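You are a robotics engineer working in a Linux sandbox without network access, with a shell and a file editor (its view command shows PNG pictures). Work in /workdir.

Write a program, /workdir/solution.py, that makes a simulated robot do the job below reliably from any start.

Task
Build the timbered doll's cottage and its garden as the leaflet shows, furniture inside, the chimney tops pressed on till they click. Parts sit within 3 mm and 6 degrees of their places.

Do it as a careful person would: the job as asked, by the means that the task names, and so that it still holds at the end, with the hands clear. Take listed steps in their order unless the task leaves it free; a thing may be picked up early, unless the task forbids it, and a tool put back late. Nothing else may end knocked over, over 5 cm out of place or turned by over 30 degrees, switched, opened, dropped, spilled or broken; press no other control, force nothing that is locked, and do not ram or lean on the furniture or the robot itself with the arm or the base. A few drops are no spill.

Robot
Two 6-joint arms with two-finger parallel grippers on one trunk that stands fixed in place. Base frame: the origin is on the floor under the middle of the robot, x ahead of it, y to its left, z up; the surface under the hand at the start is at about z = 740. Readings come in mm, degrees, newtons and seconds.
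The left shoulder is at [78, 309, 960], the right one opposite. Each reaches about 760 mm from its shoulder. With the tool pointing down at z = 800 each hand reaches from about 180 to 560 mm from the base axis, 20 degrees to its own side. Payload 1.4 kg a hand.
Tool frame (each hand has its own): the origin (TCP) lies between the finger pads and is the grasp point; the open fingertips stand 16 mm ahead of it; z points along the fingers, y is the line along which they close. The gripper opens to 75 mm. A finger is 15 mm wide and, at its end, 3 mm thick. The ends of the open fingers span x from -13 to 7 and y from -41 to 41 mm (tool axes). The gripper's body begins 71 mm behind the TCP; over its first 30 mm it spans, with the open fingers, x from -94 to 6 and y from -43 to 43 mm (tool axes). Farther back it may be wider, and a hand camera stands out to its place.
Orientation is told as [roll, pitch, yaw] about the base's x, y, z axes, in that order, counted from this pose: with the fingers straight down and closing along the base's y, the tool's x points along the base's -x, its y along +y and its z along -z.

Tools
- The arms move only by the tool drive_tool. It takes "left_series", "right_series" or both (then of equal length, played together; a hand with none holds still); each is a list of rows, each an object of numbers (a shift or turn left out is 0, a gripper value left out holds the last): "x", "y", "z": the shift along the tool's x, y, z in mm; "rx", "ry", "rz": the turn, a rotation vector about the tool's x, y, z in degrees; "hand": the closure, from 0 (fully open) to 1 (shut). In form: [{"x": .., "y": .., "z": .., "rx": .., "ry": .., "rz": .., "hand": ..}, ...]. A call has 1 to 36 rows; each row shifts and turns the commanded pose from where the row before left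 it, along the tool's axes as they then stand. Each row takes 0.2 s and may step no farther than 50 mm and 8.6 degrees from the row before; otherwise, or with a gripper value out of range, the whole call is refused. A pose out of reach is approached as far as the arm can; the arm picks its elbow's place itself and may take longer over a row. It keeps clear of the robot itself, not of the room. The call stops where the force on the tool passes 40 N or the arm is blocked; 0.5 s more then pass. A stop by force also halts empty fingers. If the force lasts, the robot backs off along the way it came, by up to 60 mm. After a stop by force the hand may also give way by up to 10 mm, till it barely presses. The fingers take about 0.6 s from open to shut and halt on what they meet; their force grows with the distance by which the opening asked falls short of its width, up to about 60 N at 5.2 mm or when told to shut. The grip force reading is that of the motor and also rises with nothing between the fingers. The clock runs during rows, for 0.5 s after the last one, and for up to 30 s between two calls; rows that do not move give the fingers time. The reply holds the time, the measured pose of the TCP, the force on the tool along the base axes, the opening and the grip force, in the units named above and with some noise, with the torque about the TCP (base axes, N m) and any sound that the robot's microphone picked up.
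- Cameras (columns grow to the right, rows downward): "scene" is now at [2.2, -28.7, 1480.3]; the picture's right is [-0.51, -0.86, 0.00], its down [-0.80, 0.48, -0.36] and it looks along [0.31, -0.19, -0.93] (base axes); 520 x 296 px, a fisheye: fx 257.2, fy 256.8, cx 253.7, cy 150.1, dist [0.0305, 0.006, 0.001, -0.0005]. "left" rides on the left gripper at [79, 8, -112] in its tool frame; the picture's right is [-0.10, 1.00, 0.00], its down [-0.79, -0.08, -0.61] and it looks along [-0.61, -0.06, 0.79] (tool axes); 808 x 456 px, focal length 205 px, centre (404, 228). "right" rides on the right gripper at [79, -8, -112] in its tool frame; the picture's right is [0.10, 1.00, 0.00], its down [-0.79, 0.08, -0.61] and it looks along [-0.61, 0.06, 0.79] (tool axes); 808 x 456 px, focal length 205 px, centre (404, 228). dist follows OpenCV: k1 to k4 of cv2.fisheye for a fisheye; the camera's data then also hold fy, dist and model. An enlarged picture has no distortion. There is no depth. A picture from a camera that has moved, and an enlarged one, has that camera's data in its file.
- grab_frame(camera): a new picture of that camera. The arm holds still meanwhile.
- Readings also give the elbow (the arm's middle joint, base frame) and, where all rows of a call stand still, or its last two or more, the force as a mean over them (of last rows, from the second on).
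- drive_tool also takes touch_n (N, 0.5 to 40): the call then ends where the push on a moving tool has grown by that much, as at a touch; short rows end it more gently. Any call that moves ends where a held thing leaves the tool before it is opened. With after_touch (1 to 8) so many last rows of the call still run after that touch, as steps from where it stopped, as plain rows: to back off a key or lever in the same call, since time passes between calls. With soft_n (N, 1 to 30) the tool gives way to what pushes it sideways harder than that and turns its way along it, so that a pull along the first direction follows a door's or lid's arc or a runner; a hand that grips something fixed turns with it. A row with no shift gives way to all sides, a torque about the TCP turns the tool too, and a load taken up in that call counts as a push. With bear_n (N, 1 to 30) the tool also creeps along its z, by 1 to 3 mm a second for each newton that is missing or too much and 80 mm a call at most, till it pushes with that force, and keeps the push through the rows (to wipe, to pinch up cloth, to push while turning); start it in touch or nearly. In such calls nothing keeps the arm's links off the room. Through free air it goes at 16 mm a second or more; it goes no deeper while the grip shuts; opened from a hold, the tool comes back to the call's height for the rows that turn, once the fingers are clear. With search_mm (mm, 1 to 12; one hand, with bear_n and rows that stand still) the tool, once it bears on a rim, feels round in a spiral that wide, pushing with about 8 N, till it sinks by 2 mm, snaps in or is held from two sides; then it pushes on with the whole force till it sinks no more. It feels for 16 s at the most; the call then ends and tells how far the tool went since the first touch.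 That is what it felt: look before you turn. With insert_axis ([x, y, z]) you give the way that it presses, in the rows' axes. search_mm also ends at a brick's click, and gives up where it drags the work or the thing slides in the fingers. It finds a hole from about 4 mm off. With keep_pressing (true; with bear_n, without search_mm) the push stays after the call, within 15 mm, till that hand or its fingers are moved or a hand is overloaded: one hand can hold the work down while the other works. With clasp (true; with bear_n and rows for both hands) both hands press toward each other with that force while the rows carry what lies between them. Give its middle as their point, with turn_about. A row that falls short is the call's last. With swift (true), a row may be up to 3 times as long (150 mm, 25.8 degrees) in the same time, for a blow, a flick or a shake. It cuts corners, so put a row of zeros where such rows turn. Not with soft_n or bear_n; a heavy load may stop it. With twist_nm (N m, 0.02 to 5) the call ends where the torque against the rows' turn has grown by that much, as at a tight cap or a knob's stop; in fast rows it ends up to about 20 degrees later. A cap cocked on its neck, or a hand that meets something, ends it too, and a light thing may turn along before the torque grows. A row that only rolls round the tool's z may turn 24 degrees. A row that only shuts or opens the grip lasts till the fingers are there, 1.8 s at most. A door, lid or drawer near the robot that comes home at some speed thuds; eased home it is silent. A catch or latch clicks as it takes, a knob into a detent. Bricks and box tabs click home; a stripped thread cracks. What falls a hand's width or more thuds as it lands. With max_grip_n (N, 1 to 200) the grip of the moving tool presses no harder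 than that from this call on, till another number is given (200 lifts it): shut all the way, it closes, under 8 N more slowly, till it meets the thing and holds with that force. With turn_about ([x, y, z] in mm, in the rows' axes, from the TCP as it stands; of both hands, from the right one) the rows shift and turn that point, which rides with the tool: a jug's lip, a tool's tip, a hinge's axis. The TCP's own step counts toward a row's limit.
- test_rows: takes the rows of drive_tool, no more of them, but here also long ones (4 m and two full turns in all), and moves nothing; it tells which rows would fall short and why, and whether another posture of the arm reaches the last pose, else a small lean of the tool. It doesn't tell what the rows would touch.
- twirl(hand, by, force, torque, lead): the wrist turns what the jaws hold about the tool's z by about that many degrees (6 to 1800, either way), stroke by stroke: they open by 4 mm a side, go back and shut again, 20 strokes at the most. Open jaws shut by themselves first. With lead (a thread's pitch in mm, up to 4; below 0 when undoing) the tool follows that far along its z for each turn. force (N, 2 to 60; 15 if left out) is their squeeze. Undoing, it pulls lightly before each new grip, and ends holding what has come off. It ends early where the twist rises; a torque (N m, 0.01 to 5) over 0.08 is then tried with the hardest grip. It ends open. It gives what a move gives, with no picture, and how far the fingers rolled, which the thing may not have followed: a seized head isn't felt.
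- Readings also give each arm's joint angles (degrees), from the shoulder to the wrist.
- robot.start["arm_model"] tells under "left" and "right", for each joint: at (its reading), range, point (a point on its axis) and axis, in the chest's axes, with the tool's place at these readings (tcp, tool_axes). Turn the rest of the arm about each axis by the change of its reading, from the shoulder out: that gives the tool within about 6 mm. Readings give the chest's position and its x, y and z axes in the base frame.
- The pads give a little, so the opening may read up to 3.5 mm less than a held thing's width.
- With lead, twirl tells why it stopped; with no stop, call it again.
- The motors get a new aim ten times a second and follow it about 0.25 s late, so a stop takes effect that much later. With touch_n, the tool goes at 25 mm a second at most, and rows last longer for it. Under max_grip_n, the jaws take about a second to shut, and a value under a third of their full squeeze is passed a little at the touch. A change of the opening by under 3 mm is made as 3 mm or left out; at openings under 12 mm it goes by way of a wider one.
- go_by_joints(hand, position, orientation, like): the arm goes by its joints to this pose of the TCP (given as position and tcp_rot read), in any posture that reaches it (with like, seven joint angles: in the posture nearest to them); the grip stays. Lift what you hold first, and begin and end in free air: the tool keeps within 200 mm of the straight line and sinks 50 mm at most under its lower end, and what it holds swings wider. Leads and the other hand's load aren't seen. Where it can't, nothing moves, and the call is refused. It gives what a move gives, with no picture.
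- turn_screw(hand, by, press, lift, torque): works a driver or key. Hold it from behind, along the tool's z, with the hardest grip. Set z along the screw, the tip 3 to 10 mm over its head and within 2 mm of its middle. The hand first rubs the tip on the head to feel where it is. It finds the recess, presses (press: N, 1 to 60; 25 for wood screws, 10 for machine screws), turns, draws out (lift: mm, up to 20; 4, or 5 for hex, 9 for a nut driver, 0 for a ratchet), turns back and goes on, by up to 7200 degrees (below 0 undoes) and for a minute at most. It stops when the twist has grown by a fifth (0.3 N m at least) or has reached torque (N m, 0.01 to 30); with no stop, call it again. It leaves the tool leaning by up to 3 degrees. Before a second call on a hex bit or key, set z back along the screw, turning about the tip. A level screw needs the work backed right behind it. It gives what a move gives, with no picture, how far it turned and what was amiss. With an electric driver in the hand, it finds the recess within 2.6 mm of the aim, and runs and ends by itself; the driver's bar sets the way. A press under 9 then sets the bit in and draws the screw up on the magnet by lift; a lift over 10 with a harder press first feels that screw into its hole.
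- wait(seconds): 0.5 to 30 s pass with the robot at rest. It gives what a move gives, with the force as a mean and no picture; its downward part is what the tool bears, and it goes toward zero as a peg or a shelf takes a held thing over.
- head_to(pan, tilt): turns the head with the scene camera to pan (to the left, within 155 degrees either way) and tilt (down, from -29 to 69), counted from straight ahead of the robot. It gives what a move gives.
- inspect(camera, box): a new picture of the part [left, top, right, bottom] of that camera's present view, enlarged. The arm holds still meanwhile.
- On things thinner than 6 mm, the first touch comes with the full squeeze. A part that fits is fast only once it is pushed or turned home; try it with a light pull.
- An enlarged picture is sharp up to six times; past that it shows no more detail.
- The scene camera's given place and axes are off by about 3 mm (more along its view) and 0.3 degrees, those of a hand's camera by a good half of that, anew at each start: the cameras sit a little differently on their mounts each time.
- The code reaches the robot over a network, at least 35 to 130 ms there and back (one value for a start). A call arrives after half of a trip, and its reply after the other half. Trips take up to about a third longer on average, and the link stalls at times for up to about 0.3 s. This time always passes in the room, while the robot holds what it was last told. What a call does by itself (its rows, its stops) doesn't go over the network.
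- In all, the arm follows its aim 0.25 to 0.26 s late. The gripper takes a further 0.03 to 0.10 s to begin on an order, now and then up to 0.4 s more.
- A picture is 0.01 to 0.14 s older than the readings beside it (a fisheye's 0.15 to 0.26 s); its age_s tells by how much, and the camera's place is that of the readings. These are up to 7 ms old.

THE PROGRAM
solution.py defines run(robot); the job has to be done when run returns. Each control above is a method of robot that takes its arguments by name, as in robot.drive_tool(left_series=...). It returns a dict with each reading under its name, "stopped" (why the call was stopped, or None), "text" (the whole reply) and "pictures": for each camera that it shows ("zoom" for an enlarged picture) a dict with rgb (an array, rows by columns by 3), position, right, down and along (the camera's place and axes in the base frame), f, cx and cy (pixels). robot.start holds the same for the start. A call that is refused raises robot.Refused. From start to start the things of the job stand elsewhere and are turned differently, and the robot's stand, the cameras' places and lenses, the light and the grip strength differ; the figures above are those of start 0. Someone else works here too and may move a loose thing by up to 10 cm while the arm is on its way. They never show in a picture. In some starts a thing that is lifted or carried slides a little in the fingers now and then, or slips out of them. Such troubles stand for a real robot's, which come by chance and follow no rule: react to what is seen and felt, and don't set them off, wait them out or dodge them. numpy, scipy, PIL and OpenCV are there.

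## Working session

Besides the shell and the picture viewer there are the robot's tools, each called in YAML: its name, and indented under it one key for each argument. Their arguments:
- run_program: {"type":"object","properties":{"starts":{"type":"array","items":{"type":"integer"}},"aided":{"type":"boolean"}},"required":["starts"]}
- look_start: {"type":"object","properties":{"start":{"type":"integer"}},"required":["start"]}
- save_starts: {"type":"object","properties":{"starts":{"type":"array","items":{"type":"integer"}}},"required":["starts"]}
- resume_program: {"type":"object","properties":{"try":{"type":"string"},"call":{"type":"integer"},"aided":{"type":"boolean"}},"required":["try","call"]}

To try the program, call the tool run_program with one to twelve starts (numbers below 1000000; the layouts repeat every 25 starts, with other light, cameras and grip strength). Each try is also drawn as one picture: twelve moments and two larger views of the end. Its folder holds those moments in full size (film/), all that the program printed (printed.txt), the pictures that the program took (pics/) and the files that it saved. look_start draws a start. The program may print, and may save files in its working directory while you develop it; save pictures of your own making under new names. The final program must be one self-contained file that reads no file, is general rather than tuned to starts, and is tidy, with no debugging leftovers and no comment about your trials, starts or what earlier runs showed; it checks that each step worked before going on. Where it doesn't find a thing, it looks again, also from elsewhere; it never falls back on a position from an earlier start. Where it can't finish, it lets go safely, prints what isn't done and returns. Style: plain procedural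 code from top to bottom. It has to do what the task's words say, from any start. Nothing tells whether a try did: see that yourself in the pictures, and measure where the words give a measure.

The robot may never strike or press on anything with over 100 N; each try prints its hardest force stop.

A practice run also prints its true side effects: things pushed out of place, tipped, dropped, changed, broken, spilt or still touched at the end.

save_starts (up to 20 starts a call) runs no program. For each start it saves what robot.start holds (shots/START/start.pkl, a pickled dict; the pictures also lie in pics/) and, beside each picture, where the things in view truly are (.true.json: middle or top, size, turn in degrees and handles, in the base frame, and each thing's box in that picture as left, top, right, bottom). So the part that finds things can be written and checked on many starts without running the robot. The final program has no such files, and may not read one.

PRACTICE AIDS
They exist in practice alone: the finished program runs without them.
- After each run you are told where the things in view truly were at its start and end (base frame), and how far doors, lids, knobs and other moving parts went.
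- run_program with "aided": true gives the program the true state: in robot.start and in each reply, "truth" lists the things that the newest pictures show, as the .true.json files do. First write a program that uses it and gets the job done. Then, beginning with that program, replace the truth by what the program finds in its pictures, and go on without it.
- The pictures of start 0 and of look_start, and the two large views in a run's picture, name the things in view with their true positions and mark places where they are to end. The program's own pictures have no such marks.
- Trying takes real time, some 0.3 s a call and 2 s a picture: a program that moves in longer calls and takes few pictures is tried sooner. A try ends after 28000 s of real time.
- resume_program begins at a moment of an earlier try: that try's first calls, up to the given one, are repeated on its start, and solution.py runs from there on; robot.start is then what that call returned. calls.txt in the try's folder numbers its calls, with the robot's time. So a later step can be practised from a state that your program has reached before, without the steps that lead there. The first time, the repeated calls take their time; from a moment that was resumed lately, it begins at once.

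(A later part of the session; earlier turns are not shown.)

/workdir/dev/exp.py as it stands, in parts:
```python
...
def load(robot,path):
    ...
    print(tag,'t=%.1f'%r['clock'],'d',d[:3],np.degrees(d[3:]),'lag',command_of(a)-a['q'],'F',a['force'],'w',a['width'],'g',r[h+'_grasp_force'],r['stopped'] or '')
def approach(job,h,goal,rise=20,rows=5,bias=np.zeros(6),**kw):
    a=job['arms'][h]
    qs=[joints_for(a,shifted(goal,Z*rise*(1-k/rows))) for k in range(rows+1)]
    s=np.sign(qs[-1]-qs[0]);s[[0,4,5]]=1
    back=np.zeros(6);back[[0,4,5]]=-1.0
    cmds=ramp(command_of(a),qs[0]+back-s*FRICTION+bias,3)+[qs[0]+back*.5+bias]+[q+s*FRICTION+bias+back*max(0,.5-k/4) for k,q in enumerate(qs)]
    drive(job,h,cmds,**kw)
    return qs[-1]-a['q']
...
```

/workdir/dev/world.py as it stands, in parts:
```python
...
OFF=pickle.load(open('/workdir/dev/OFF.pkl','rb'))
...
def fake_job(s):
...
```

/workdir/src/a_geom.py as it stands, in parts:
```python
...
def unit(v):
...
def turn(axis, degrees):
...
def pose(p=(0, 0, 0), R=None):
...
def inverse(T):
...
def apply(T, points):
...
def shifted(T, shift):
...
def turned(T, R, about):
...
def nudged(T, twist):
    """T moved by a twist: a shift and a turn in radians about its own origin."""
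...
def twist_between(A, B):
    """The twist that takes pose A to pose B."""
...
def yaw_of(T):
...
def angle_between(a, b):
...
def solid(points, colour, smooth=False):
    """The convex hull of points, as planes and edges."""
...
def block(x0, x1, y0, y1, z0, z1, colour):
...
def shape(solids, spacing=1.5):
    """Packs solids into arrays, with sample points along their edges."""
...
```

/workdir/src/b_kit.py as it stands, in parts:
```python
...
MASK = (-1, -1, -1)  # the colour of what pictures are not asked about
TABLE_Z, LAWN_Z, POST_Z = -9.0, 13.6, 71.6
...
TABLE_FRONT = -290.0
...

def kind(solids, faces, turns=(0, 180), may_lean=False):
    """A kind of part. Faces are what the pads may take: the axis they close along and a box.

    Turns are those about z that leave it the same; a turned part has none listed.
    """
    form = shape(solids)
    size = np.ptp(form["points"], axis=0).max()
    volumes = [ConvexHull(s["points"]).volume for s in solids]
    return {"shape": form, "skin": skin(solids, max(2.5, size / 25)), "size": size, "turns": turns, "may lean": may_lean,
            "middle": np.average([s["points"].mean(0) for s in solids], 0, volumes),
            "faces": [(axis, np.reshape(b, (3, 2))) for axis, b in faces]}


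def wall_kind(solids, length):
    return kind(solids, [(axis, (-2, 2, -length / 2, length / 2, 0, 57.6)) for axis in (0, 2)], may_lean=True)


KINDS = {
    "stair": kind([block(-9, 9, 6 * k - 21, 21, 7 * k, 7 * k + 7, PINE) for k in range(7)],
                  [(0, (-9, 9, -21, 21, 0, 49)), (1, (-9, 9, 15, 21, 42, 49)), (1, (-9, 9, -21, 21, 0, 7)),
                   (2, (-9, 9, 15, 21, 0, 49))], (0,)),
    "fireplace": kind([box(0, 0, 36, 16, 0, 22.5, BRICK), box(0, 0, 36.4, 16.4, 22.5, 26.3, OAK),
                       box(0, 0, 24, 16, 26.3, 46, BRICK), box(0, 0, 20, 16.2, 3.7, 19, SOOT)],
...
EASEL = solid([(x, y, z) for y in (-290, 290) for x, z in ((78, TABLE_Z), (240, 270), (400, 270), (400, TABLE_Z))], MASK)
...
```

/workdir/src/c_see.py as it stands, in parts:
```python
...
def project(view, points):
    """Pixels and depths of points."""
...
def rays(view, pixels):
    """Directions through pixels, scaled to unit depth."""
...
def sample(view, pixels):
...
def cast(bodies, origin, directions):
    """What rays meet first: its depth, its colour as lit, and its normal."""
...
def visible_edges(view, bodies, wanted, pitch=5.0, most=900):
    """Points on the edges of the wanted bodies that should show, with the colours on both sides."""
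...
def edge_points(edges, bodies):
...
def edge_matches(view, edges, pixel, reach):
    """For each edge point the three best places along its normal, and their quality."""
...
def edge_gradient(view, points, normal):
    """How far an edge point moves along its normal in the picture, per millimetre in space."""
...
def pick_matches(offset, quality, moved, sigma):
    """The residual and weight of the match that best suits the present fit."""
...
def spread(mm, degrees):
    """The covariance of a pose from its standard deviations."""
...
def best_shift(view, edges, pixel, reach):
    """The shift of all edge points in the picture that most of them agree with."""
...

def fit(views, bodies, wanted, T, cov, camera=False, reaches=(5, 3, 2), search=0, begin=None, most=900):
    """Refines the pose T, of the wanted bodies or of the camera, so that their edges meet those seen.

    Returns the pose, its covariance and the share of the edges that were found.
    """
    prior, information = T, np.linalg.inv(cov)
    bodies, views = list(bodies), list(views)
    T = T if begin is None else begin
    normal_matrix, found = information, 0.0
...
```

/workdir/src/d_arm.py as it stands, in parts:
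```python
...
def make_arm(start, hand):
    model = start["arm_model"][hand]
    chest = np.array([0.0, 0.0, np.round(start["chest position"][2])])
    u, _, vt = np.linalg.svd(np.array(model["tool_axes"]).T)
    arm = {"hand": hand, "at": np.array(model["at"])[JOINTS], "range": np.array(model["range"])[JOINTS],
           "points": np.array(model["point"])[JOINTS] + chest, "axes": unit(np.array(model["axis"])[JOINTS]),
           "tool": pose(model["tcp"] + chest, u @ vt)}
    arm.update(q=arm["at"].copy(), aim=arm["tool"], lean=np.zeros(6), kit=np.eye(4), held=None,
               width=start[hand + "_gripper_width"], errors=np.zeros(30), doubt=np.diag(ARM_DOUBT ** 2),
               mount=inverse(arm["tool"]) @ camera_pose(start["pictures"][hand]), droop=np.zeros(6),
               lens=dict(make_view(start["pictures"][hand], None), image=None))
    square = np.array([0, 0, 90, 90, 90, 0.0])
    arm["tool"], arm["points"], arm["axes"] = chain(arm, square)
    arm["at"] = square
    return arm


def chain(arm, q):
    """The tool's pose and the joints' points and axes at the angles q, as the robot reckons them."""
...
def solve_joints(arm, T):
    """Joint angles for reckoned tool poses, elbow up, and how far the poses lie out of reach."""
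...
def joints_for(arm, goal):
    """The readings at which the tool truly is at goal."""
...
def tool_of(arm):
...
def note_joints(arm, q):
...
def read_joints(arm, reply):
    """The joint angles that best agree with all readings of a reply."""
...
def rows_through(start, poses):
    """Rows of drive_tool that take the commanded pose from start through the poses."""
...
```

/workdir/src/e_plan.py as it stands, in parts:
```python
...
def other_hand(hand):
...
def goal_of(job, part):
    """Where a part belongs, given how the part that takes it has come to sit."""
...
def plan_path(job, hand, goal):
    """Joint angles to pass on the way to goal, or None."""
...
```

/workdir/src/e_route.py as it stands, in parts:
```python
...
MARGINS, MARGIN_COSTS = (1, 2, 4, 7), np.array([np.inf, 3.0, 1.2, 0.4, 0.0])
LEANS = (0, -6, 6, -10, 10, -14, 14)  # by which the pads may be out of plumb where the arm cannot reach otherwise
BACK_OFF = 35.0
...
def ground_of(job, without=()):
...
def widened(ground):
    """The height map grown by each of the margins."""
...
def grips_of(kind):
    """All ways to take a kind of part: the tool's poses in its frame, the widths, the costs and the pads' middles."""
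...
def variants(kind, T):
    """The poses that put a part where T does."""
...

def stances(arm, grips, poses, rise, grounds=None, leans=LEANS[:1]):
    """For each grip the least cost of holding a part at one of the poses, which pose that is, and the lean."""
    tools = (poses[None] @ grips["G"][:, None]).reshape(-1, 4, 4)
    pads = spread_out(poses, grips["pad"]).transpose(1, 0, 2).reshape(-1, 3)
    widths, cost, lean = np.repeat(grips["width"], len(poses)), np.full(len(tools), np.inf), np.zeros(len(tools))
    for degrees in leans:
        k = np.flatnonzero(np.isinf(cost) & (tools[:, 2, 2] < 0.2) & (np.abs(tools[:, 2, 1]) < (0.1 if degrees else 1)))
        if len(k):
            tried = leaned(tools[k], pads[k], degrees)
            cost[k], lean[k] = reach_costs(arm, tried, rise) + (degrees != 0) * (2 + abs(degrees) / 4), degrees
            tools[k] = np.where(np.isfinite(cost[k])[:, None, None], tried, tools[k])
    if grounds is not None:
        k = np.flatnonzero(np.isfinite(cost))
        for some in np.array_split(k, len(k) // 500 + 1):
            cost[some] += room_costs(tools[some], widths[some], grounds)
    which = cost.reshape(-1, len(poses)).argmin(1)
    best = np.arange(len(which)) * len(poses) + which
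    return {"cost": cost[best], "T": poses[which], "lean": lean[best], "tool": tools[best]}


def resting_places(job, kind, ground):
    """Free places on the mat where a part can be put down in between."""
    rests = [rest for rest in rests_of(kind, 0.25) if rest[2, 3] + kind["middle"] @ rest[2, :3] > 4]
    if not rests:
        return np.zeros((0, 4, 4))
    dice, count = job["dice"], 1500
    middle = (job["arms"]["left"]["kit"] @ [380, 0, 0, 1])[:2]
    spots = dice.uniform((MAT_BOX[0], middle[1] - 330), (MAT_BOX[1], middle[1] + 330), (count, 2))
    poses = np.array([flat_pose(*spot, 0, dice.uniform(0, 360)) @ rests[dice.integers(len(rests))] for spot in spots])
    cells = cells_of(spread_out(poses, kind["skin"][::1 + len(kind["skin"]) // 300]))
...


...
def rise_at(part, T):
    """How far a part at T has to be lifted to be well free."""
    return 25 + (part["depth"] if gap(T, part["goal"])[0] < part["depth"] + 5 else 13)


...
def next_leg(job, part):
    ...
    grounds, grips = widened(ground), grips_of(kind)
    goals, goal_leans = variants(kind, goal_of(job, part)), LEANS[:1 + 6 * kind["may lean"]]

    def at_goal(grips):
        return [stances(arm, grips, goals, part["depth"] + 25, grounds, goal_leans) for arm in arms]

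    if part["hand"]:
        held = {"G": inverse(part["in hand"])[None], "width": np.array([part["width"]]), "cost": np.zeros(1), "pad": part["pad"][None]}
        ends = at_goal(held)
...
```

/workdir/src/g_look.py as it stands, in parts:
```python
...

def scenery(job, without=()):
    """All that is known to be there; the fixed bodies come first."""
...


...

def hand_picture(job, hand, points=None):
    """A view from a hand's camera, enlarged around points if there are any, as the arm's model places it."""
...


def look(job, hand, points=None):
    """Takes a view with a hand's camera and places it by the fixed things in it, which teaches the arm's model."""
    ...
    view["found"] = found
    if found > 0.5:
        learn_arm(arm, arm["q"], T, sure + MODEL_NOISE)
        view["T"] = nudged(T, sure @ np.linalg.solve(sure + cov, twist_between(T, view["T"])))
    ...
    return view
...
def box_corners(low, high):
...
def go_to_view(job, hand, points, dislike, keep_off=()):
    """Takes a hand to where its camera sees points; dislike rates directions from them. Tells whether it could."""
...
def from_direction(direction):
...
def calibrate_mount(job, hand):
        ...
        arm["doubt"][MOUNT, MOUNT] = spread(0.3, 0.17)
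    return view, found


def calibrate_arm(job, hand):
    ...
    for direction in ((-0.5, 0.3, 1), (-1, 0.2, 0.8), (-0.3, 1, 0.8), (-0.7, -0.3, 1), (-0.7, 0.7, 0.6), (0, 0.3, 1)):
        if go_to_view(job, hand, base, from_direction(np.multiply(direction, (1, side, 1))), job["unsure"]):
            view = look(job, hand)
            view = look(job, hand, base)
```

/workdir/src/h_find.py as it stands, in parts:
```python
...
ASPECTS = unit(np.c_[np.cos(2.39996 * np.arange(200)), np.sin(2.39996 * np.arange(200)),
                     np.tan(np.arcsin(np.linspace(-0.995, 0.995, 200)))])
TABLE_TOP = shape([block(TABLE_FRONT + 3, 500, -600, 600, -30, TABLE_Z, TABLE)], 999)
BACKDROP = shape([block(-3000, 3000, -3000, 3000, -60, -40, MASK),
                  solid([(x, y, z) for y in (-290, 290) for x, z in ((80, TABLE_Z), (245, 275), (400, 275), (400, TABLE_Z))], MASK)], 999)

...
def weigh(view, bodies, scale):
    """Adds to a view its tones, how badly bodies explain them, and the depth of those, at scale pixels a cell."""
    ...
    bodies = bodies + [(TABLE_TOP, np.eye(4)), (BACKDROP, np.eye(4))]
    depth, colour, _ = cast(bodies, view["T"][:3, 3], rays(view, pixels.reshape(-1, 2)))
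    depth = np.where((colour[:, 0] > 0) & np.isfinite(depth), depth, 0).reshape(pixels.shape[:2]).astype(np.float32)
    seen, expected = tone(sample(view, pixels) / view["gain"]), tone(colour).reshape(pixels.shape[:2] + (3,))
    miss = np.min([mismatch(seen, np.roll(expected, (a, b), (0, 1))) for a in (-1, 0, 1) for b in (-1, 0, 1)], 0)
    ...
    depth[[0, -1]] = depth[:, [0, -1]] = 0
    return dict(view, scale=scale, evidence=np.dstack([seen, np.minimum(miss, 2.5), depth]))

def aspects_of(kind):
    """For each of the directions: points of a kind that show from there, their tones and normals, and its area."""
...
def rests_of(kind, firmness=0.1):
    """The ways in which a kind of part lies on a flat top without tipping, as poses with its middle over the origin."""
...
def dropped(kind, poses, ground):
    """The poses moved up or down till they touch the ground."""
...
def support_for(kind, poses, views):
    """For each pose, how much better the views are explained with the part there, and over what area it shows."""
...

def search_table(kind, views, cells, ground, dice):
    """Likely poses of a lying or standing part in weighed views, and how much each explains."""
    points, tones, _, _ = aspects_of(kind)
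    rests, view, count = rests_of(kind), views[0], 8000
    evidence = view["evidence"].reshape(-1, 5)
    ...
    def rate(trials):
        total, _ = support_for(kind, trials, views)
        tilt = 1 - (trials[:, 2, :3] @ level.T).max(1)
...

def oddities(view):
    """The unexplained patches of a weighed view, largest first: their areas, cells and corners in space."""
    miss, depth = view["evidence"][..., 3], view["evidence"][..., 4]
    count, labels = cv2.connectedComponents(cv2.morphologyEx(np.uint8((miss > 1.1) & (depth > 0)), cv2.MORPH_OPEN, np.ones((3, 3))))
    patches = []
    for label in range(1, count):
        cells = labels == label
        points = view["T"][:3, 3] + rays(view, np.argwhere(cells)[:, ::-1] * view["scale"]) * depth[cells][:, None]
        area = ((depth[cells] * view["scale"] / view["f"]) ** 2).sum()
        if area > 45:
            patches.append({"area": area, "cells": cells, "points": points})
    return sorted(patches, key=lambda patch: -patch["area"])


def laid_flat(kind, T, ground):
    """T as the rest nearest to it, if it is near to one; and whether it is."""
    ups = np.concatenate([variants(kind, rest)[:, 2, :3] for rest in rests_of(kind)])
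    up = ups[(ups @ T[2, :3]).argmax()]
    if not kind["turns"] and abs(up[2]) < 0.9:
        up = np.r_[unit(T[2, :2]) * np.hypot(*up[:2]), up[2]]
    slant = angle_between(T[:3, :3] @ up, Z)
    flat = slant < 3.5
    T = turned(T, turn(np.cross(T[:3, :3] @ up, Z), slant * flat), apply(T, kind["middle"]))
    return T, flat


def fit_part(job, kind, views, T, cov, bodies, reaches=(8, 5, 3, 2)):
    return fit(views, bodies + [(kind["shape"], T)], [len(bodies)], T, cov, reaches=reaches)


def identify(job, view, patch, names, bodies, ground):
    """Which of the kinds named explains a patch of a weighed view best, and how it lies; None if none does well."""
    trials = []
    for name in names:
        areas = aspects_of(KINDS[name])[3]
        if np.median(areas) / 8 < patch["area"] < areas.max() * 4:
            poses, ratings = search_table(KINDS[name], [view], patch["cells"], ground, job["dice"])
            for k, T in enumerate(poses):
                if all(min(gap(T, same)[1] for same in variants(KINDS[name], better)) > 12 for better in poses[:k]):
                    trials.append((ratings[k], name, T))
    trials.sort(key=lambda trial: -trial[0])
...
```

```bash
cd /workdir && cat > dev/t.py <<'E'
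from world import *
job=fake_job(0);a=job['arms']['right'];P=a['points'];print(P,a['tool'],a['range'])
print(np.linalg.norm(P[2]-P[1]),np.linalg.norm(P[3]-P[2]),np.degrees(np.arctan2(P[3,0]-P[2,0],P[3,2]-P[2,2])))
p=job['parts'][2];K=KINDS['long wall'];g=grips_of(K)
for s in (0,12,1,9,10,18):
  job=fake_job(s);p=job['parts'][2]
  for name,T,rise in(('pick',p['T'],38),('goal',p['goal'],83),('entry',shifted(p['goal'],54*Z),12)):
    for h in HANDS:
        a=job['arms'][h];gr=widened(ground_of(job,[p]))
        st=stances(a,g,variants(K,T),rise,gr,(0,-3,3,-6,6,-9,9,-12,12,-15,15,-18,18,-22,22,-26,26))
        ok=np.isfinite(st['cost'])
        if ok.any():
            k=np.argmin(np.where(ok,np.abs(st['lean'])+.1*st['cost'],99));print(s,OFF[s][:2],name,h,st['lean'][k],'%.1f'%st['cost'][k],'z',st['tool'][k][:3,2],'at',st['tool'][k][:3,3],joints_for(a,st['tool'][k]).round())
E
python3 dev/t.py
```

```text
[[  60.   -300.    919.1 ]
 [  79.95 -300.    960.  ]
 [  79.99 -299.95 1224.03]
 [ 324.98 -299.98 1284.08]
 [ 364.51 -299.98 1210.03]
 [ 324.97 -300.05 1174.78]] [[  -1.      0.      0.    280.99]
 [   0.      1.      0.   -299.97]
 [  -0.      0.     -1.   1043.72]
 [   0.      0.      0.      1.  ]] [[-148.  173.]
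 [ -88.  118.]
 [   2.  175.]
 [ -88.   88.]
 [   2.  178.]
 [-118.  118.]]
264.0349029957973 252.23831984851154 76.22846800945133
0 [594.35 -80.  ] pick left -12.0 5.5 z [ 0.2  -0.17 -0.96] at [ 33.6  281.56  44.86] [ 3. 71. 39. 57. 81. 93.]
0 [594.35 -80.  ] pick right -26.0 10.4 z [ 0.28  0.77 -0.58] at [ 31.97 153.11  55.81] [ 28.  74.  42.  18.  57. -59.]
0 [594.35 -80.  ] goal left 22.0 9.6 z [ 0.19 -0.87 -0.46] at [37.27 43.79 75.17] [ 22.  71.  47.  15.  43. -59.]
0 [594.35 -80.  ] goal right 18.0 7.6 z [ 0.27  0.5  -0.82] at [36.71 -4.5  78.47] [ 10.  68.  47.  42.  64. 101.]
0 [594.35 -80.  ] entry left 3.0 6.6 z [ 0.01 -0.98 -0.17] at [ 40.3   56.86 105.17] [ 16.  82.  29.  10.  19. -33.]
0 [594.35 -80.  ] entry right 15.0 6.7 z [ 0.22  0.5  -0.84] at [ 39.74 -40.5   89.76] [ 6. 72. 36. 54. 62. 97.]
12 [594.35  20.  ] pick left -12.0 5.4 z [ 0.21  0.   -0.98] at [ 34.29 232.    37.87] [ 0. 70. 40. 58. 90. 90.]
12 [594.35  20.  ] goal left 15.0 7.6 z [ 0.13 -0.87 -0.48] at [38.11 43.79 75.45] [ 12.  69.  47.  32.  35. -70.]
12 [594.35  20.  ] goal right -12.0 7.5 z [ 0.07  0.94 -0.33] at [ 38.81 -20.46  74.15] [ 16.  76.  39.  20.  28. -55.]
12 [594.35  20.  ] entry left 9.0 7.2 z [ 0.05 -0.94 -0.34] at [41.33 32.46 85.18] [ 11.  77.  32.  37.  24. -63.]
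12 [594.35  20.  ] entry right -9.0 7.1 z [ 0.05  0.94 -0.34] at [ 41.33 -44.46  85.18] [ 13.  79.  31.  32.  26. -58.]
1 [544.35  70.  ] pick left 0.0 0.6 z [ 0.    0.17 -0.98] at [ 33.6  278.44  37.66] [  3.  70.  40.  70. 100. -87.]
1 [544.35  70.  ] goal left 0.0 1.5 z [ 0.   -0.87 -0.5 ] at [40.   19.79 61.3 ] [ 10.  68.  48.  48.  31. -71.]
1 [544.35  70.  ] goal right 0.0 1.9 z [ 0.    0.94 -0.34] at [ 40.   -20.46  74.28] [ 22.  71.  49.  14.  29. -41.]
1 [544.35  70.  ] entry left 0.0 0.9 z [ 0.   -0.64 -0.77] at [40.   29.79 96.09] [ 6. 71. 39. 65. 50. 98.]
1 [544.35  70.  ] entry right 0.0 1.4 z [ 0.    0.87 -0.5 ] at [ 40.   -79.79  93.7 ] [ 18.  68.  42.  42.  34. -57.]
9 [544.35 -30.  ] pick left 0.0 0.3 z [ 0.   -0.34 -0.94] at [ 33.6  199.08  44.46] [ 4. 70. 43. 66. 70. 94.]
9 [544.35 -30.  ] pick right -12.0 6.8 z [ 0.1   0.87 -0.49] at [ 32.07 164.21  61.94] [ 32.  77.  36.  19.  48. -45.]
9 [544.35 -30.  ] goal left 0.0 2.8 z [ 0.   -0.87 -0.5 ] at [40.   31.79 61.3 ] [ 19.  71.  44.  36.  35. -56.]
9 [544.35 -30.  ] goal right 0.0 1.4 z [ 0.    0.87 -0.5 ] at [ 40.   -19.79  61.3 ] [ 14.  69.  48.  41.  33. -64.]
9 [544.35 -30.  ] entry left 0.0 1.2 z [-0.   -0.77 -0.64] at [40.   78.89 94.99] [ 10.  72.  44.  52.  41. 106.]
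9 [544.35 -30.  ] entry right 0.0 0.9 z [ 0.    0.64 -0.77] at [ 40.   -65.79  96.09] [ 7. 71. 39. 64. 50. 99.]
10 [544.35 -80.  ] pick left 0.0 0.3 z [ 0.   -0.34 -0.94] at [ 33.6  235.08  37.26] [ 5. 71. 43. 64. 70. 95.]
10 [544.35 -80.  ] pick right -3.0 4.5 z [ 0.03  0.87 -0.5 ] at [ 33.22 164.21  62.09] [ 27.  77.  35.  29.  41. -46.]
10 [544.35 -80.  ] goal left 3.0 7.4 z [ 0.03 -0.87 -0.5 ] at [39.62 55.79 75.69] [ 21.  69.  46.  31.  37. -53.]
10 [544.35 -80.  ] goal right -3.0 4.1 z [ 0.03  0.77 -0.64] at [ 39.55 -30.89  76.97] [ 10.  64.  49.  53.  42. -75.]
10 [544.35 -80.  ] entry left 0.0 1.4 z [-0.   -0.87 -0.5 ] at [40.   79.79 93.7 ] [ 19.  69.  40.  41.  35. -56.]
10 [544.35 -80.  ] entry right 0.0 1.0 z [ 0.    0.64 -0.77] at [ 40.   -29.79  96.09] [ 5. 71. 38. 66. 50. 97.]
18 [ 544.35 -130.  ] pick left 0.0 0.3 z [ 0.   -0.34 -0.94] at [ 33.6  295.08  37.26] [ 4. 71. 43. 64. 70. 94.]
18 [ 544.35 -130.  ] pick right 0.0 1.4 z [ 0.    0.87 -0.5 ] at [ 33.6  164.21  62.1 ] [ 22.  72.  42.  32.  37. -51.]
18 [ 544.35 -130.  ] goal left 9.0 8.9 z [ 0.08 -0.87 -0.49] at [38.86 55.79 75.61] [ 27.  69.  47.  21.  42. -49.]
18 [ 544.35 -130.  ] goal right -3.0 3.9 z [ 0.03  0.77 -0.64] at [ 40.02 -18.89  62.59] [  6.  65.  49.  56.  41. -81.]
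18 [ 544.35 -130.  ] entry left 0.0 1.9 z [-0.   -0.94 -0.34] at [40.   56.46 85.08] [ 24.  73.  43.  16.  31. -38.]
18 [ 544.35 -130.  ] entry right 3.0 3.2 z [ 0.05  0.34 -0.94] at [ 40.02 -27.08  90.46] [ 5. 66. 41. 68. 70. 95.]
```

```bash
cd /workdir && python3 - <<'E'
p='/workdir/src/e_route.py';s=open(p).read()
s=s.replace("LEANS = (0, -6, 6, -10, 10, -14, 14)  # by which the pads may be out of plumb where the arm cannot reach otherwise",
"LEANS = (0, -3, 3, -6, 6, -9, 9, -12, 12, -15, 15, -18, 18)  # of the pads, where the arm cannot reach otherwise")
s=s.replace('''    goals, goal_leans = variants(kind, goal_of(job, part)), LEANS[:1 + 6 * kind["may lean"]]

    def at_goal(grips):
        return [stances(arm, grips, goals, part["depth"] + 25, grounds, goal_leans) for arm in arms]

''','''
    def at_goal(grips):
        return [goal_stances(job, part, arm, grips, grounds) for arm in arms]

''')
s=s.replace('''def resting_places(''','''def goal_stances(job, part, arm, grips, grounds):
    """Stances at a part's goal. A panel may be let go part way down its grooves, or leaning in their mouths."""
    kind, depth, best = KINDS[part["kind"]], part["depth"], None
    ways = [(depth, LEANS[:1], 0), (25, LEANS[:1], 1.5), (8, LEANS[1:], 1.5)][:3 if depth > 25 else 1]
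    for sunk, leans, extra in ways:
        if best is None or (best["cost"] + grips["cost"]).min() > extra + 2:
            way = stances(arm, grips, variants(kind, shifted(goal_of(job, part), (depth - sunk) * Z)), sunk + 16, grounds, leans)
            way.update(cost=way["cost"] + extra, sunk=np.full(len(way["cost"]), sunk))
            if best is not None:
                kept = best["cost"] <= way["cost"]
                for name in way:
                    way[name][kept] = best[name][kept]
            best = way
    return best


def resting_places(''')
s=s.replace('''    return 25 + (part["depth"] if''','''    return 12 + (part["depth"] if''')
s=s.replace('''def stances(arm, grips, poses, rise, grounds=None, leans=LEANS[:1]):''','''def stances(arm, grips, poses, rise, grounds=None, leans=(0,)):''')
open(p,'w').write(s)
p='/workdir/src/b_kit.py';s=open(p).read()
s=s.replace(", may_lean=False","").replace(", may_lean=True","").replace(''' "may lean": may_lean,''','')
open(p,'w').write(s)

p='/workdir/src/c_see.py';s=open(p).read()
a=s.index('def fit(')
s=s[:a]+'''def view_slack(view, point):
    """How far what one view tells of a pose may be off, however sharp it is: most of all along its line of sight."""
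    sight = point - view["T"][:3, 3]
    slack = spread(0.15, 0.2)
    slack[:3, :3] += np.outer(sight, sight) * 0.005 ** 2
    return slack


def fit(views, bodies, wanted, T, cov, camera=False, reaches=(5, 3, 2), search=0, most=900):
    """Refines the pose T, of the wanted bodies or of the camera, so that their edges meet those seen.

    Returns the pose, its covariance and the share of the edges that were found.
    """
    prior, information = T, np.linalg.inv(cov)
    bodies, views = list(bodies), list(views)
    for stage, reach in enumerate(([search] if search else []) + list(reaches)):
        if camera:
            views = [dict(view, T=T) for view in views]
        else:
            for index in wanted:
                bodies[index] = (bodies[index][0], T)
        groups = []
        for view in views:
            edges = visible_edges(view, bodies, wanted, 3.0, most)
            if len(edges["at"]) < 6:
                continue
            points = edge_points(edges, bodies)
            pixel = project(view, points)[0]
            g = edge_gradient(view, points, edges["normal"])
            J = np.c_[g, np.cross(points - T[:3, 3], g)] * (-1 if camera else 1)
            slack = view_slack(view, T[:3, 3]) * (len(views) > 1)
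            if search and stage == 0:
                offset = edges["normal"] @ best_shift(view, edges, pixel, reach)
                groups.append((J, np.tile(offset[:, None], 3), np.full((len(J), 3), 0.2), slack))
            else:
                groups.append((J, *edge_matches(view, edges, pixel, reach), slack))
        if not groups:
            return prior, cov, 0.0
        away, twists = twist_between(prior, T), np.zeros((len(groups), 6))
        for sigma in np.geomspace(reach * 0.9, max(0.7, reach * 0.3), 6):
            told, met = [], []
            for (J, offset, quality, slack), own in zip(groups, twists):
                residual, weight = pick_matches(offset, quality, J @ own, sigma)
                weighted = J.T * weight / (1.5 * max(1.0, sigma)) ** 2
                damping = np.linalg.inv(np.eye(6) + weighted @ J @ slack)
                told.append((damping @ weighted @ J, damping @ weighted @ (residual + J @ own), slack))
                met.append((weight > 0.08) & (np.abs(residual) < 1.2))
            normal_matrix = information + sum(A for A, _, _ in told)
            twist = np.linalg.solve(normal_matrix, sum(b for _, b, _ in told) - information @ away)
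            twists = [twist + slack @ (b - A @ twist) for A, b, slack in told]
        T = nudged(T, twist)
    return T, np.linalg.inv(normal_matrix), float(np.concatenate(met).mean())
'''
open(p,'w').write(s)

p='/workdir/src/d_arm.py';s=open(p).read()
s=s.replace("droop=np.zeros(6)","bias=np.zeros(6)")
open(p,'w').write(s)
E
cat > src/f_move.py <<'E'


# ---------------------------------------------------------------------------
# Moving
# ---------------------------------------------------------------------------

STIFFNESS = np.array([80, 80, 80, 20, 10, 10.0])  # of the joints, in newton metres per radian
FULL_OPENING = 75.0


class Mishap(Exception):
    """A step did not go as planned and has to be thought over."""


def note_reply(job, reply):
    for hand, arm in job["arms"].items():
        note_joints(arm, read_joints(arm, reply))
        arm["width"], arm["force"] = reply[hand + "_gripper_width"], np.array(reply[hand + "_force"])
    job["reply"] = reply
    job["clicks"] += "click" in reply["text"].lower()


def drive(job, hand, aims, still=1, opening=None, **options):
    """Takes the commanded pose through the aims, which are poses as the robot reckons them."""
    arm = job["arms"][hand]
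    rows = rows_through(arm["aim"], aims) + [{"x": 0.0} for _ in range(still)]
    if opening is not None:
        rows[0]["hand"] = float(np.clip(1 - opening / FULL_OPENING, 0, 1))
    arm["aim"] = aims[-1] if aims else arm["aim"]
    for first in range(0, len(rows), 36):
        note_reply(job, job["robot"].drive_tool(**{hand + "_series": rows[first:first + 36]}, **options))
        DEBUG_call(job, hand, len(rows))
        if job["reply"]["stopped"]:
            arm["aim"], arm["bias"] = chain(arm, arm["q"])[0], np.zeros(6)
            raise Mishap(f"the {hand} arm was stopped: {job['reply']['stopped']}")


def set_opening(job, hand, opening, **options):
    drive(job, hand, [], opening=opening, **options)


def eased(arm, a, b, pace):
    """Aims from the angles a to b that start and end gently, at most pace millimetres apart."""
    count = int(1.5 * max(np.linalg.norm((b - a) * LEVERS) / pace, np.abs(b - a).max() / 8)) + 1
    return [chain(arm, a + (b - a) * (3 - 2 * s) * s * s)[0] for s in np.arange(1, count + 1) / count]


def travel(job, hand, goal, opening=None):
    """Takes the arm to the angles goal through free air."""
    arm = job["arms"][hand]
    if np.abs(goal - arm["q"]).max() < 2 and opening is None:
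        return
    path = plan_path(job, hand, goal)
    if path is None:
        raise Mishap(f"no clear way for the {hand} arm")
    path = [solve_joints(arm, arm["aim"])[0]] + path
    drive(job, hand, [T for a, b in zip(path, path[1:]) for T in eased(arm, a, b, 45 if arm["held"] else 70)], opening=opening)
    # The commanded pose is never told, and drifts from what the rows add up to: the readings draw it back.
    arm["aim"] = nudged(arm["aim"], 0.25 * twist_between(arm["aim"], chain(arm, arm["q"])[0]))
    arm["bias"] = np.zeros(6)


def park(job, hand):
    travel(job, hand, job["arms"][hand]["park"])


def aim_for(arm, tool, force=(0, 0, 0)):
    """The aim that holds the tool at a true pose and pushes with force, given how the arm has lately trailed."""
    aim = nudged(chain(arm, joints_for(arm, tool))[0], arm["bias"])
    if not np.any(force):
        return aim
    q = solve_joints(arm, aim)[0]
    _, P, A = chain(arm, q)
    torque = np.cross(A, aim[:3, 3] - P) @ force / 1000
    return chain(arm, q + np.degrees(torque / STIFFNESS))[0]


def glide(job, hand, tools, **options):
    """Moves the tool through true poses."""
    drive(job, hand, [aim_for(job["arms"][hand], T) for T in tools], **options)


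def line(a, b, step):
    """Poses from a to b, about step millimetres apart."""
    twist = twist_between(a, b)
    count = int(np.linalg.norm(twist[:3]) / step + np.degrees(np.linalg.norm(twist[3:])) / 6) + 1
    return [nudged(a, twist * (k + 1) / count) for k in range(count)]


def correct(arm, tool, gain=1.0):
    """Learns from how far the tool is from where it should be; returns that twist."""
    error = twist_between(tool_of(arm), tool)
    arm["bias"] = np.clip(arm["bias"] + gain * error, *np.outer((-1, 1), [22] * 3 + [0.1] * 3))
    return error


def arrive(job, hand, tool, opening=None):
    """Takes the hand through free air to a true pose, coming down on it from above."""
    arm = job["arms"][hand]
    travel(job, hand, joints_for(arm, tool) - [0, 3, 0, 0, 0, 0], opening)
    glide(job, hand, line(tool_of(arm), shifted(tool, 10 * Z), 6))
    correct(arm, shifted(tool, 10 * Z))
    glide(job, hand, line(shifted(tool, 10 * Z), tool, 4))
    correct(arm, tool, 0.7)


def backed(tool, distance):
    return tool @ pose(-distance * Z)
E
python3 - <<'E'
p='/workdir/src/g_look.py';s=open(p).read()
s=s.replace("    if found > 0.5:\n        learn_arm","    if found > (0.5 if search else 0.3):\n        learn_arm")
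s=s.replace('''        if go_to_view(job, hand, base, from_direction(np.multiply(direction, (1, side, 1))), job["unsure"]):
            view = look(job, hand)
            view = look(job, hand, base)''','''        if go_to_view(job, hand, base, from_direction(np.multiply(direction, (1, side, 1))), UNSEEN):
            look(job, hand)
            look(job, hand, base)''')
s=s.replace('''def scenery(job''','''UNSEEN = [(shape([block(TABLE_FRONT, 80, -500, 500, 0, 85, MASK)], 999), np.eye(4))]  # where parts not yet found may be


def scenery(job''')
s=s.replace("    return view, found\n","")
open(p,'w').write(s.rstrip()+'\n')

p='/workdir/src/h_find.py';s=open(p).read()
s=s.replace('''BACKDROP = shape([block(-3000, 3000, -3000, 3000, -60, -40, MASK),
                  solid([(x, y, z) for y in (-290, 290) for x, z in ((80, TABLE_Z), (245, 275), (400, 275), (400, TABLE_Z))], MASK)], 999)''',
'''BACKDROP = shape([block(-3000, 3000, -3000, 3000, -60, -40, MASK), EASEL], 999)''')
s=s.replace("depth, colour, _ = cast(bodies, view[\"T\"][:3, 3], rays(view, pixels.reshape(-1, 2)))","depth, colour, normal = cast(bodies, view[\"T\"][:3, 3], rays(view, pixels.reshape(-1, 2)))")
s=s.replace("evidence=np.dstack([seen, np.minimum(miss, 2.5), depth]))","evidence=np.dstack([seen, np.minimum(miss, 2.5), depth]),\n                level=(normal[:, 2].reshape(depth.shape) > 0.5) & (depth > 0))")
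s=s.replace('sample(view, pixels) / view["gain"])','sample(view, pixels) / view.get("gain", 1.0))')
s=s.replace("    rests, view, count = rests_of(kind), views[0], 8000","    rests, count = np.r_[rests_of(kind), np.eye(4)[None]], 8000")
s=s.replace("def search_table(kind, views, cells, ground, dice):","def search_table(kind, view, cells, ground, dice):").replace("in weighed views, and","in some cells of a weighed view, and")
s=s.replace("        total, _ = support_for(kind, trials, views)","        total, _ = support_for(kind, trials, [view])")
a=s.index('def oddities')
s=s[:a]+'''def oddities(view):
    """The unexplained patches of a weighed view, largest first: their areas, cells and points in space."""
    depth = view["evidence"][..., 4]
    odd = np.uint8((view["evidence"][..., 3] > 1.1) & view["level"])
    count, labels = cv2.connectedComponents(cv2.morphologyEx(odd, cv2.MORPH_OPEN, np.ones((3, 3))))
    patches = []
    for label in range(1, count):
        cells = labels == label
        area = ((depth[cells] * view["scale"] / view["f"]) ** 2).sum()
        if area > 70:
            points = view["T"][:3, 3] + rays(view, np.argwhere(cells)[:, ::-1] * view["scale"]) * depth[cells][:, None]
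            patches.append({"area": area, "cells": cells, "points": points})
    return sorted(patches, key=lambda patch: -patch["area"])


def fit_part(kind, views, bodies, T, cov, reaches=(8, 5, 3, 2), search=0):
    return fit(views, bodies + [(kind["shape"], T)], [len(bodies)], T, cov, reaches=reaches, search=search)


def fit_lying(kind, views, bodies, T, ground):
    """Fits a part that rests on the ground; if it is nearly flat, it is taken to be flat."""
    T, _, found = fit_part(kind, views, bodies, T, spread((3, 3, 1.5), (4, 4, 6)), (14, 8, 5, 3))
    ups = np.concatenate([variants(kind, rest)[:, 2, :3] for rest in [*rests_of(kind), np.eye(4)]])
    up = ups[(ups @ T[2, :3]).argmax()]
    if not kind["turns"]:
        up = np.r_[unit(T[2, :2]) * np.hypot(*up[:2]), up[2]]
    slant = angle_between(T[:3, :3] @ up, Z)
    flat = dropped(kind, turned(T, turn(np.cross(T[:3, :3] @ up, Z), slant), apply(T, kind["middle"]))[None], ground)[0]
    if slant < 6 and gap(flat, T)[0] < 5:
        flat, _, flat_found = fit_part(kind, views, bodies, flat, spread((3, 3, 0.15), (0.3, 0.3, 4)))
        if flat_found > found - 0.05:
            return flat, flat_found
    return T, found


def look_alikes(kind, T):
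    """T, and T turned end for end where that changes a kind but little."""
    if len(kind["turns"]) == 2:
        return [T]
    return [T, turned(T, turn(T[:3, 2] if kind["turns"] else T[:3, 0], 180), apply(T, kind["centre"]))]


def identify(job, view, patch, names, bodies, ground):
    """Which of the kinds named explains a patch of a weighed view best, and how it lies; None if none does well."""
    view = dict(view, evidence=view["evidence"].copy())
    elsewhere = cv2.dilate(np.uint8(patch["cells"]), np.ones((15, 15))) == 0
    view["evidence"][elsewhere & view["level"], 3] *= 0.4
    trials = []
    for name in names:
        kind, areas = KINDS[name], aspects_of(KINDS[name])[3]
        if np.median(areas) / 6 < patch["area"] < areas.max() * 4:
            poses, ratings = search_table(kind, view, patch["cells"], ground, job["dice"])
            trials += [(ratings[k], name, T) for k, T in enumerate(poses)
                       if all(gap(T, same)[1] > 15 for better in poses[:k] for alike in look_alikes(kind, better)
                              for same in variants(kind, alike))]
    trials.sort(key=lambda trial: -trial[0])
    results = []
    for rating, name, guess in trials[:3]:
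        kind = KINDS[name]
        for T in look_alikes(kind, guess) if rating > 0.8 * trials[0][0] else ():
            T, found = fit_lying(kind, [view], bodies, T, ground)
            (total,), (shown,) = support_for(kind, T[None], [view])
            whole = aspects_of(kind)[3][(ASPECTS @ apply(inverse(T), view["T"][:3, 3])).argmax()]
            DEBUG("      ", name, "%.0f %.0f q %.2f shown %.2f found %.2f" % (rating, total, total / (shown + 1), shown / whole, found), T[:3, 3], T[2, :3])
            if found > 0.4 and total > 0.5 * shown and shown > 0.55 * whole:
                results.append((total * (0.5 + found) * (1 + 0.15 * (T[2, 2] > 0.85)), name, T))
    return max(results, key=lambda result: result[0])[1:] if results else None


def missing_parts(job):
    return [part for part in job["parts"] if part["T"] is None and not part["hand"]]


def take_stock(job, hand, region):
    """Brings what is known of the loose parts in a region up to date, from where a hand's camera stands."""
    overview, passed = look(job, hand, region), []
    scale = int(np.clip(overview["f"] / np.linalg.norm(overview["T"][:3, 3] - region.mean(0)) * 1.6, 2, 4))
    view = weigh(overview, scenery(job), scale)
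    for part in job["parts"]:
        if part["T"] is not None and not part["hand"] and not part["done"] and is_gone(part, view):
            DEBUG("   gone", part["kind"], part["T"][:3, 3])
            part["T"], view = None, weigh(overview, scenery(job, [part]), scale)
    while missing_parts(job):
        patches = [patch for patch in oddities(view) if all(np.linalg.norm(patch["points"].mean(0) - spot) > 8 for spot in passed)]
        if not patches:
            return
        points = patches[0]["points"]
        passed.append(points.mean(0))
        DEBUG("   patch %.0f" % patches[0]["area"], passed[-1])
        margin = 10 + 0.25 * np.ptp(points, axis=0).max()
        bodies = scenery(job)
        close = hand_picture(job, hand, box_corners(points.min(0) - [margin, margin, 0], points.max(0) + [margin, margin, 0]))
        close = weigh(dict(close, T=overview["T"] @ inverse(overview["modelled"]) @ close["T"]), bodies, 4)
        patch = min(oddities(close), key=lambda patch: np.linalg.norm(patch["points"] - passed[-1], axis=1).min(), default=None)
        found = patch and identify(job, close, patch, {part["kind"] for part in missing_parts(job)}, bodies, ground_of(job))
        if found:
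            part = min((part for part in missing_parts(job) if part["kind"] == found[0]),
                       key=lambda part: np.linalg.norm(part["seen at"] - found[1][:3, 3]))
            part.update({"T": found[1], "seen at": found[1][:3, 3], "right way up": False})
            DEBUG("   found", part["kind"], part["T"][:3, 3], part["T"][2, :3], "%.0f" % yaw_of(part["T"]))
            DEBUG_view(close, bodies, part, "found")
            view = weigh(overview, scenery(job), scale)


def is_gone(part, view):
    """Whether a weighed view speaks against a part being where it was thought to be."""
    kind = KINDS[part["kind"]]
    points = aspects_of(kind)[0][(ASPECTS @ apply(inverse(part["T"]), view["T"][:3, 3])).argmax()]
    pixels, depth = project(view, apply(part["T"], points))
    u, v = np.clip(np.round(pixels / view["scale"]), 0, np.array(view["level"].shape[::-1]) - 1).astype(int).T
    seen = view["evidence"][v, u]
    shown = np.abs(seen[:, 4] - depth) < 8
    return shown.mean() > 0.5 and np.median(seen[shown, 3]) > 1.3


def survey(job, wanted, near):
    """Looks over the table, beginning near a place, till the wanted parts are found; tells whether they were."""
    for direction in ((0, 0, 1), (-0.5, 0.5, 1), (-0.5, -0.5, 1), (0.3, 0, 1)):
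        for y in sorted((390, 200, 0, -200, -390), key=lambda y: abs(y - near[1])):
            if all(part["T"] is not None for part in wanted):
                return True
            hand = "left" if y + job["kit"][1, 3] > -20 else "right"
            park(job, other_hand(hand))
            if go_to_view(job, hand, box_corners((-200, y - 80, 0), (-20, y + 80, 1)), from_direction(direction), UNSEEN):
                take_stock(job, hand, box_corners((-300, y - 130, 0), (80, y + 130, 1)))
    return all(part["T"] is not None for part in wanted)
'''
open(p,'w').write(s)
p='/workdir/src/b_kit.py';s=open(p).read()
s=s.replace('''            "middle": np.average''','''            "centre": (form["points"].min(0) + form["points"].max(0)) / 2,
            "middle": np.average''')
open(p,'w').write(s)
E
python3 - <<'E'
p='/workdir/src/g_look.py';s=open(p).read()
a=s.index('def hand_picture');b=s.index('def look(')
print(s[a:b])
E
grep -n "zoom" /workdir/runs/021_start8/pics/*.json | head -2; ls /workdir/runs/021_start8/pics | tail -5; cat /workdir/runs/021_start8/pics/$(ls /workdir/runs/021_start8/pics | grep json | grep -v true| tail -1)
```

```text
def hand_picture(job, hand, points=None):
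    """A view from a hand's camera, enlarged around points if there are any, as the arm's model places it."""
    arm = job["arms"][hand]
    T = camera_model(arm, arm["q"], arm["errors"])[0]
    if points is None:
        return make_view(job["robot"].grab_frame(camera=hand)["pictures"][hand], T)
    wide = dict(arm["lens"], T=T)
    box = zoom_box(project(wide, points)[0], wide["size"], wide["size"] / 6)
    return make_view(job["robot"].inspect(camera=hand, box=box)["pictures"]["zoom"], T)



094_right.png
095_zoom.json
095_zoom.png
096_zoom.json
096_zoom.png
{"position": [327.0, -305.1, 1044.2], "right": [0.9694, -0.2453, 0.0094], "down": [-0.2233, -0.8653, 0.4489], "along": [-0.1019, -0.4372, -0.8935], "f": 482.9, "cx": 245.0, "cy": 537.1, "age_s": 0.04}
```

```bash
cd /workdir && cat > dev/t.py <<'E'
from lib import *
V=pickle.load(open('/workdir/runs/021_start8/V.pkl','rb'))
for a,b in zip(V[::2],V[1::2]):
    for v in(a,b): v['image']=v['image'].astype(np.float32)
    px=np.mgrid[10:800:10,10:450:10].reshape(2,-1).T.astype(float)
    q=project(b,a['T'][:3,3]+rays(a,px)*300)[0];ok=(q>5).all(1)&(q<b['size']-5).all(1)
    print(ok.sum(),np.median(sample(a,px[ok])/sample(b,q[ok]),0),a['gain']/b['gain'])
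E
python3 dev/t.py; grep -n "sound\|Sound\|heard" -r runs/0*/calls.txt | head -5; tail -3 runs/013_start5/calls.txt; python3 -c "
import pickle;j=pickle.load(open('/workdir/runs/013_start5/job.pkl','rb'));print(j['reply']['text']);print(j['reply'].keys())"
```

```text
1596 [0.98 0.98 0.98] [0.96 0.96 0.96]
2130 [0.99 0.99 0.98] [0.99 0.99 0.99]
1494 [0.96 0.96 0.96] [0.98 0.98 0.97]
1568 [1.09 1.09 1.09] [1.11 1.1  1.08]
1596 [0.98 0.98 0.98] [0.96 0.96 0.95]
80 158.5 s drive_tool
81 158.6 s inspect
82 159.0 s inspect
clock: 158.5
left_position: [401.3, -121.0, 889.1]
left_tcp_rot: [-1.7, -31.8, -88.9]
left_force: [2.4, -2.4, 0.2]
left_moment: [0.0, 0.06, -0.02]
left_gripper_width: 2.9
left_grasp_force: 51.9
left_joint angles: [47.0, 50.8, 0.0, 54.3, 51.2, 68.0, -37.7]
left_elbow: [212.9, 135.9, 1127.1]
right_position: [377.7, -196.9, 887.0]
right_tcp_rot: [52.2, 8.4, -71.3]
right_force: [0.2, -0.9, 0.7]
right_moment: [-0.04, 0.01, -0.03]
right_gripper_width: 74.9
right_grasp_force: 0.1
right_joint angles: [1.5, -5.7, 0.0, 159.7, -24.3, 71.4, 85.8]
right_elbow: [54.0, -300.0, 1222.9]
right joints allow a turn about the tool's z of: [30.0, -210.0]
chest position: [0.2, -0.1, 960.2]
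chest axes: [[1.0, 0.0, 0.0], [0.0, 1.0, 0.0], [0.0, 0.0, 1.0]]
head pan, tilt: [0.0, 59.9]
dict_keys(['stopped', 'text', 'clock', 'left_position', 'left_tcp_rot', 'left_force', 'left_moment', 'left_gripper_width', 'left_grasp_force', 'left_joint angles', 'left_elbow', 'right_position', 'right_tcp_rot', 'right_force', 'right_moment', 'right_gripper_width', 'right_grasp_force', 'right_joint angles', 'right_elbow', "right joints allow a turn about the tool's z of", 'chest position', 'chest axes', 'head pan, tilt', 'pictures'])
```

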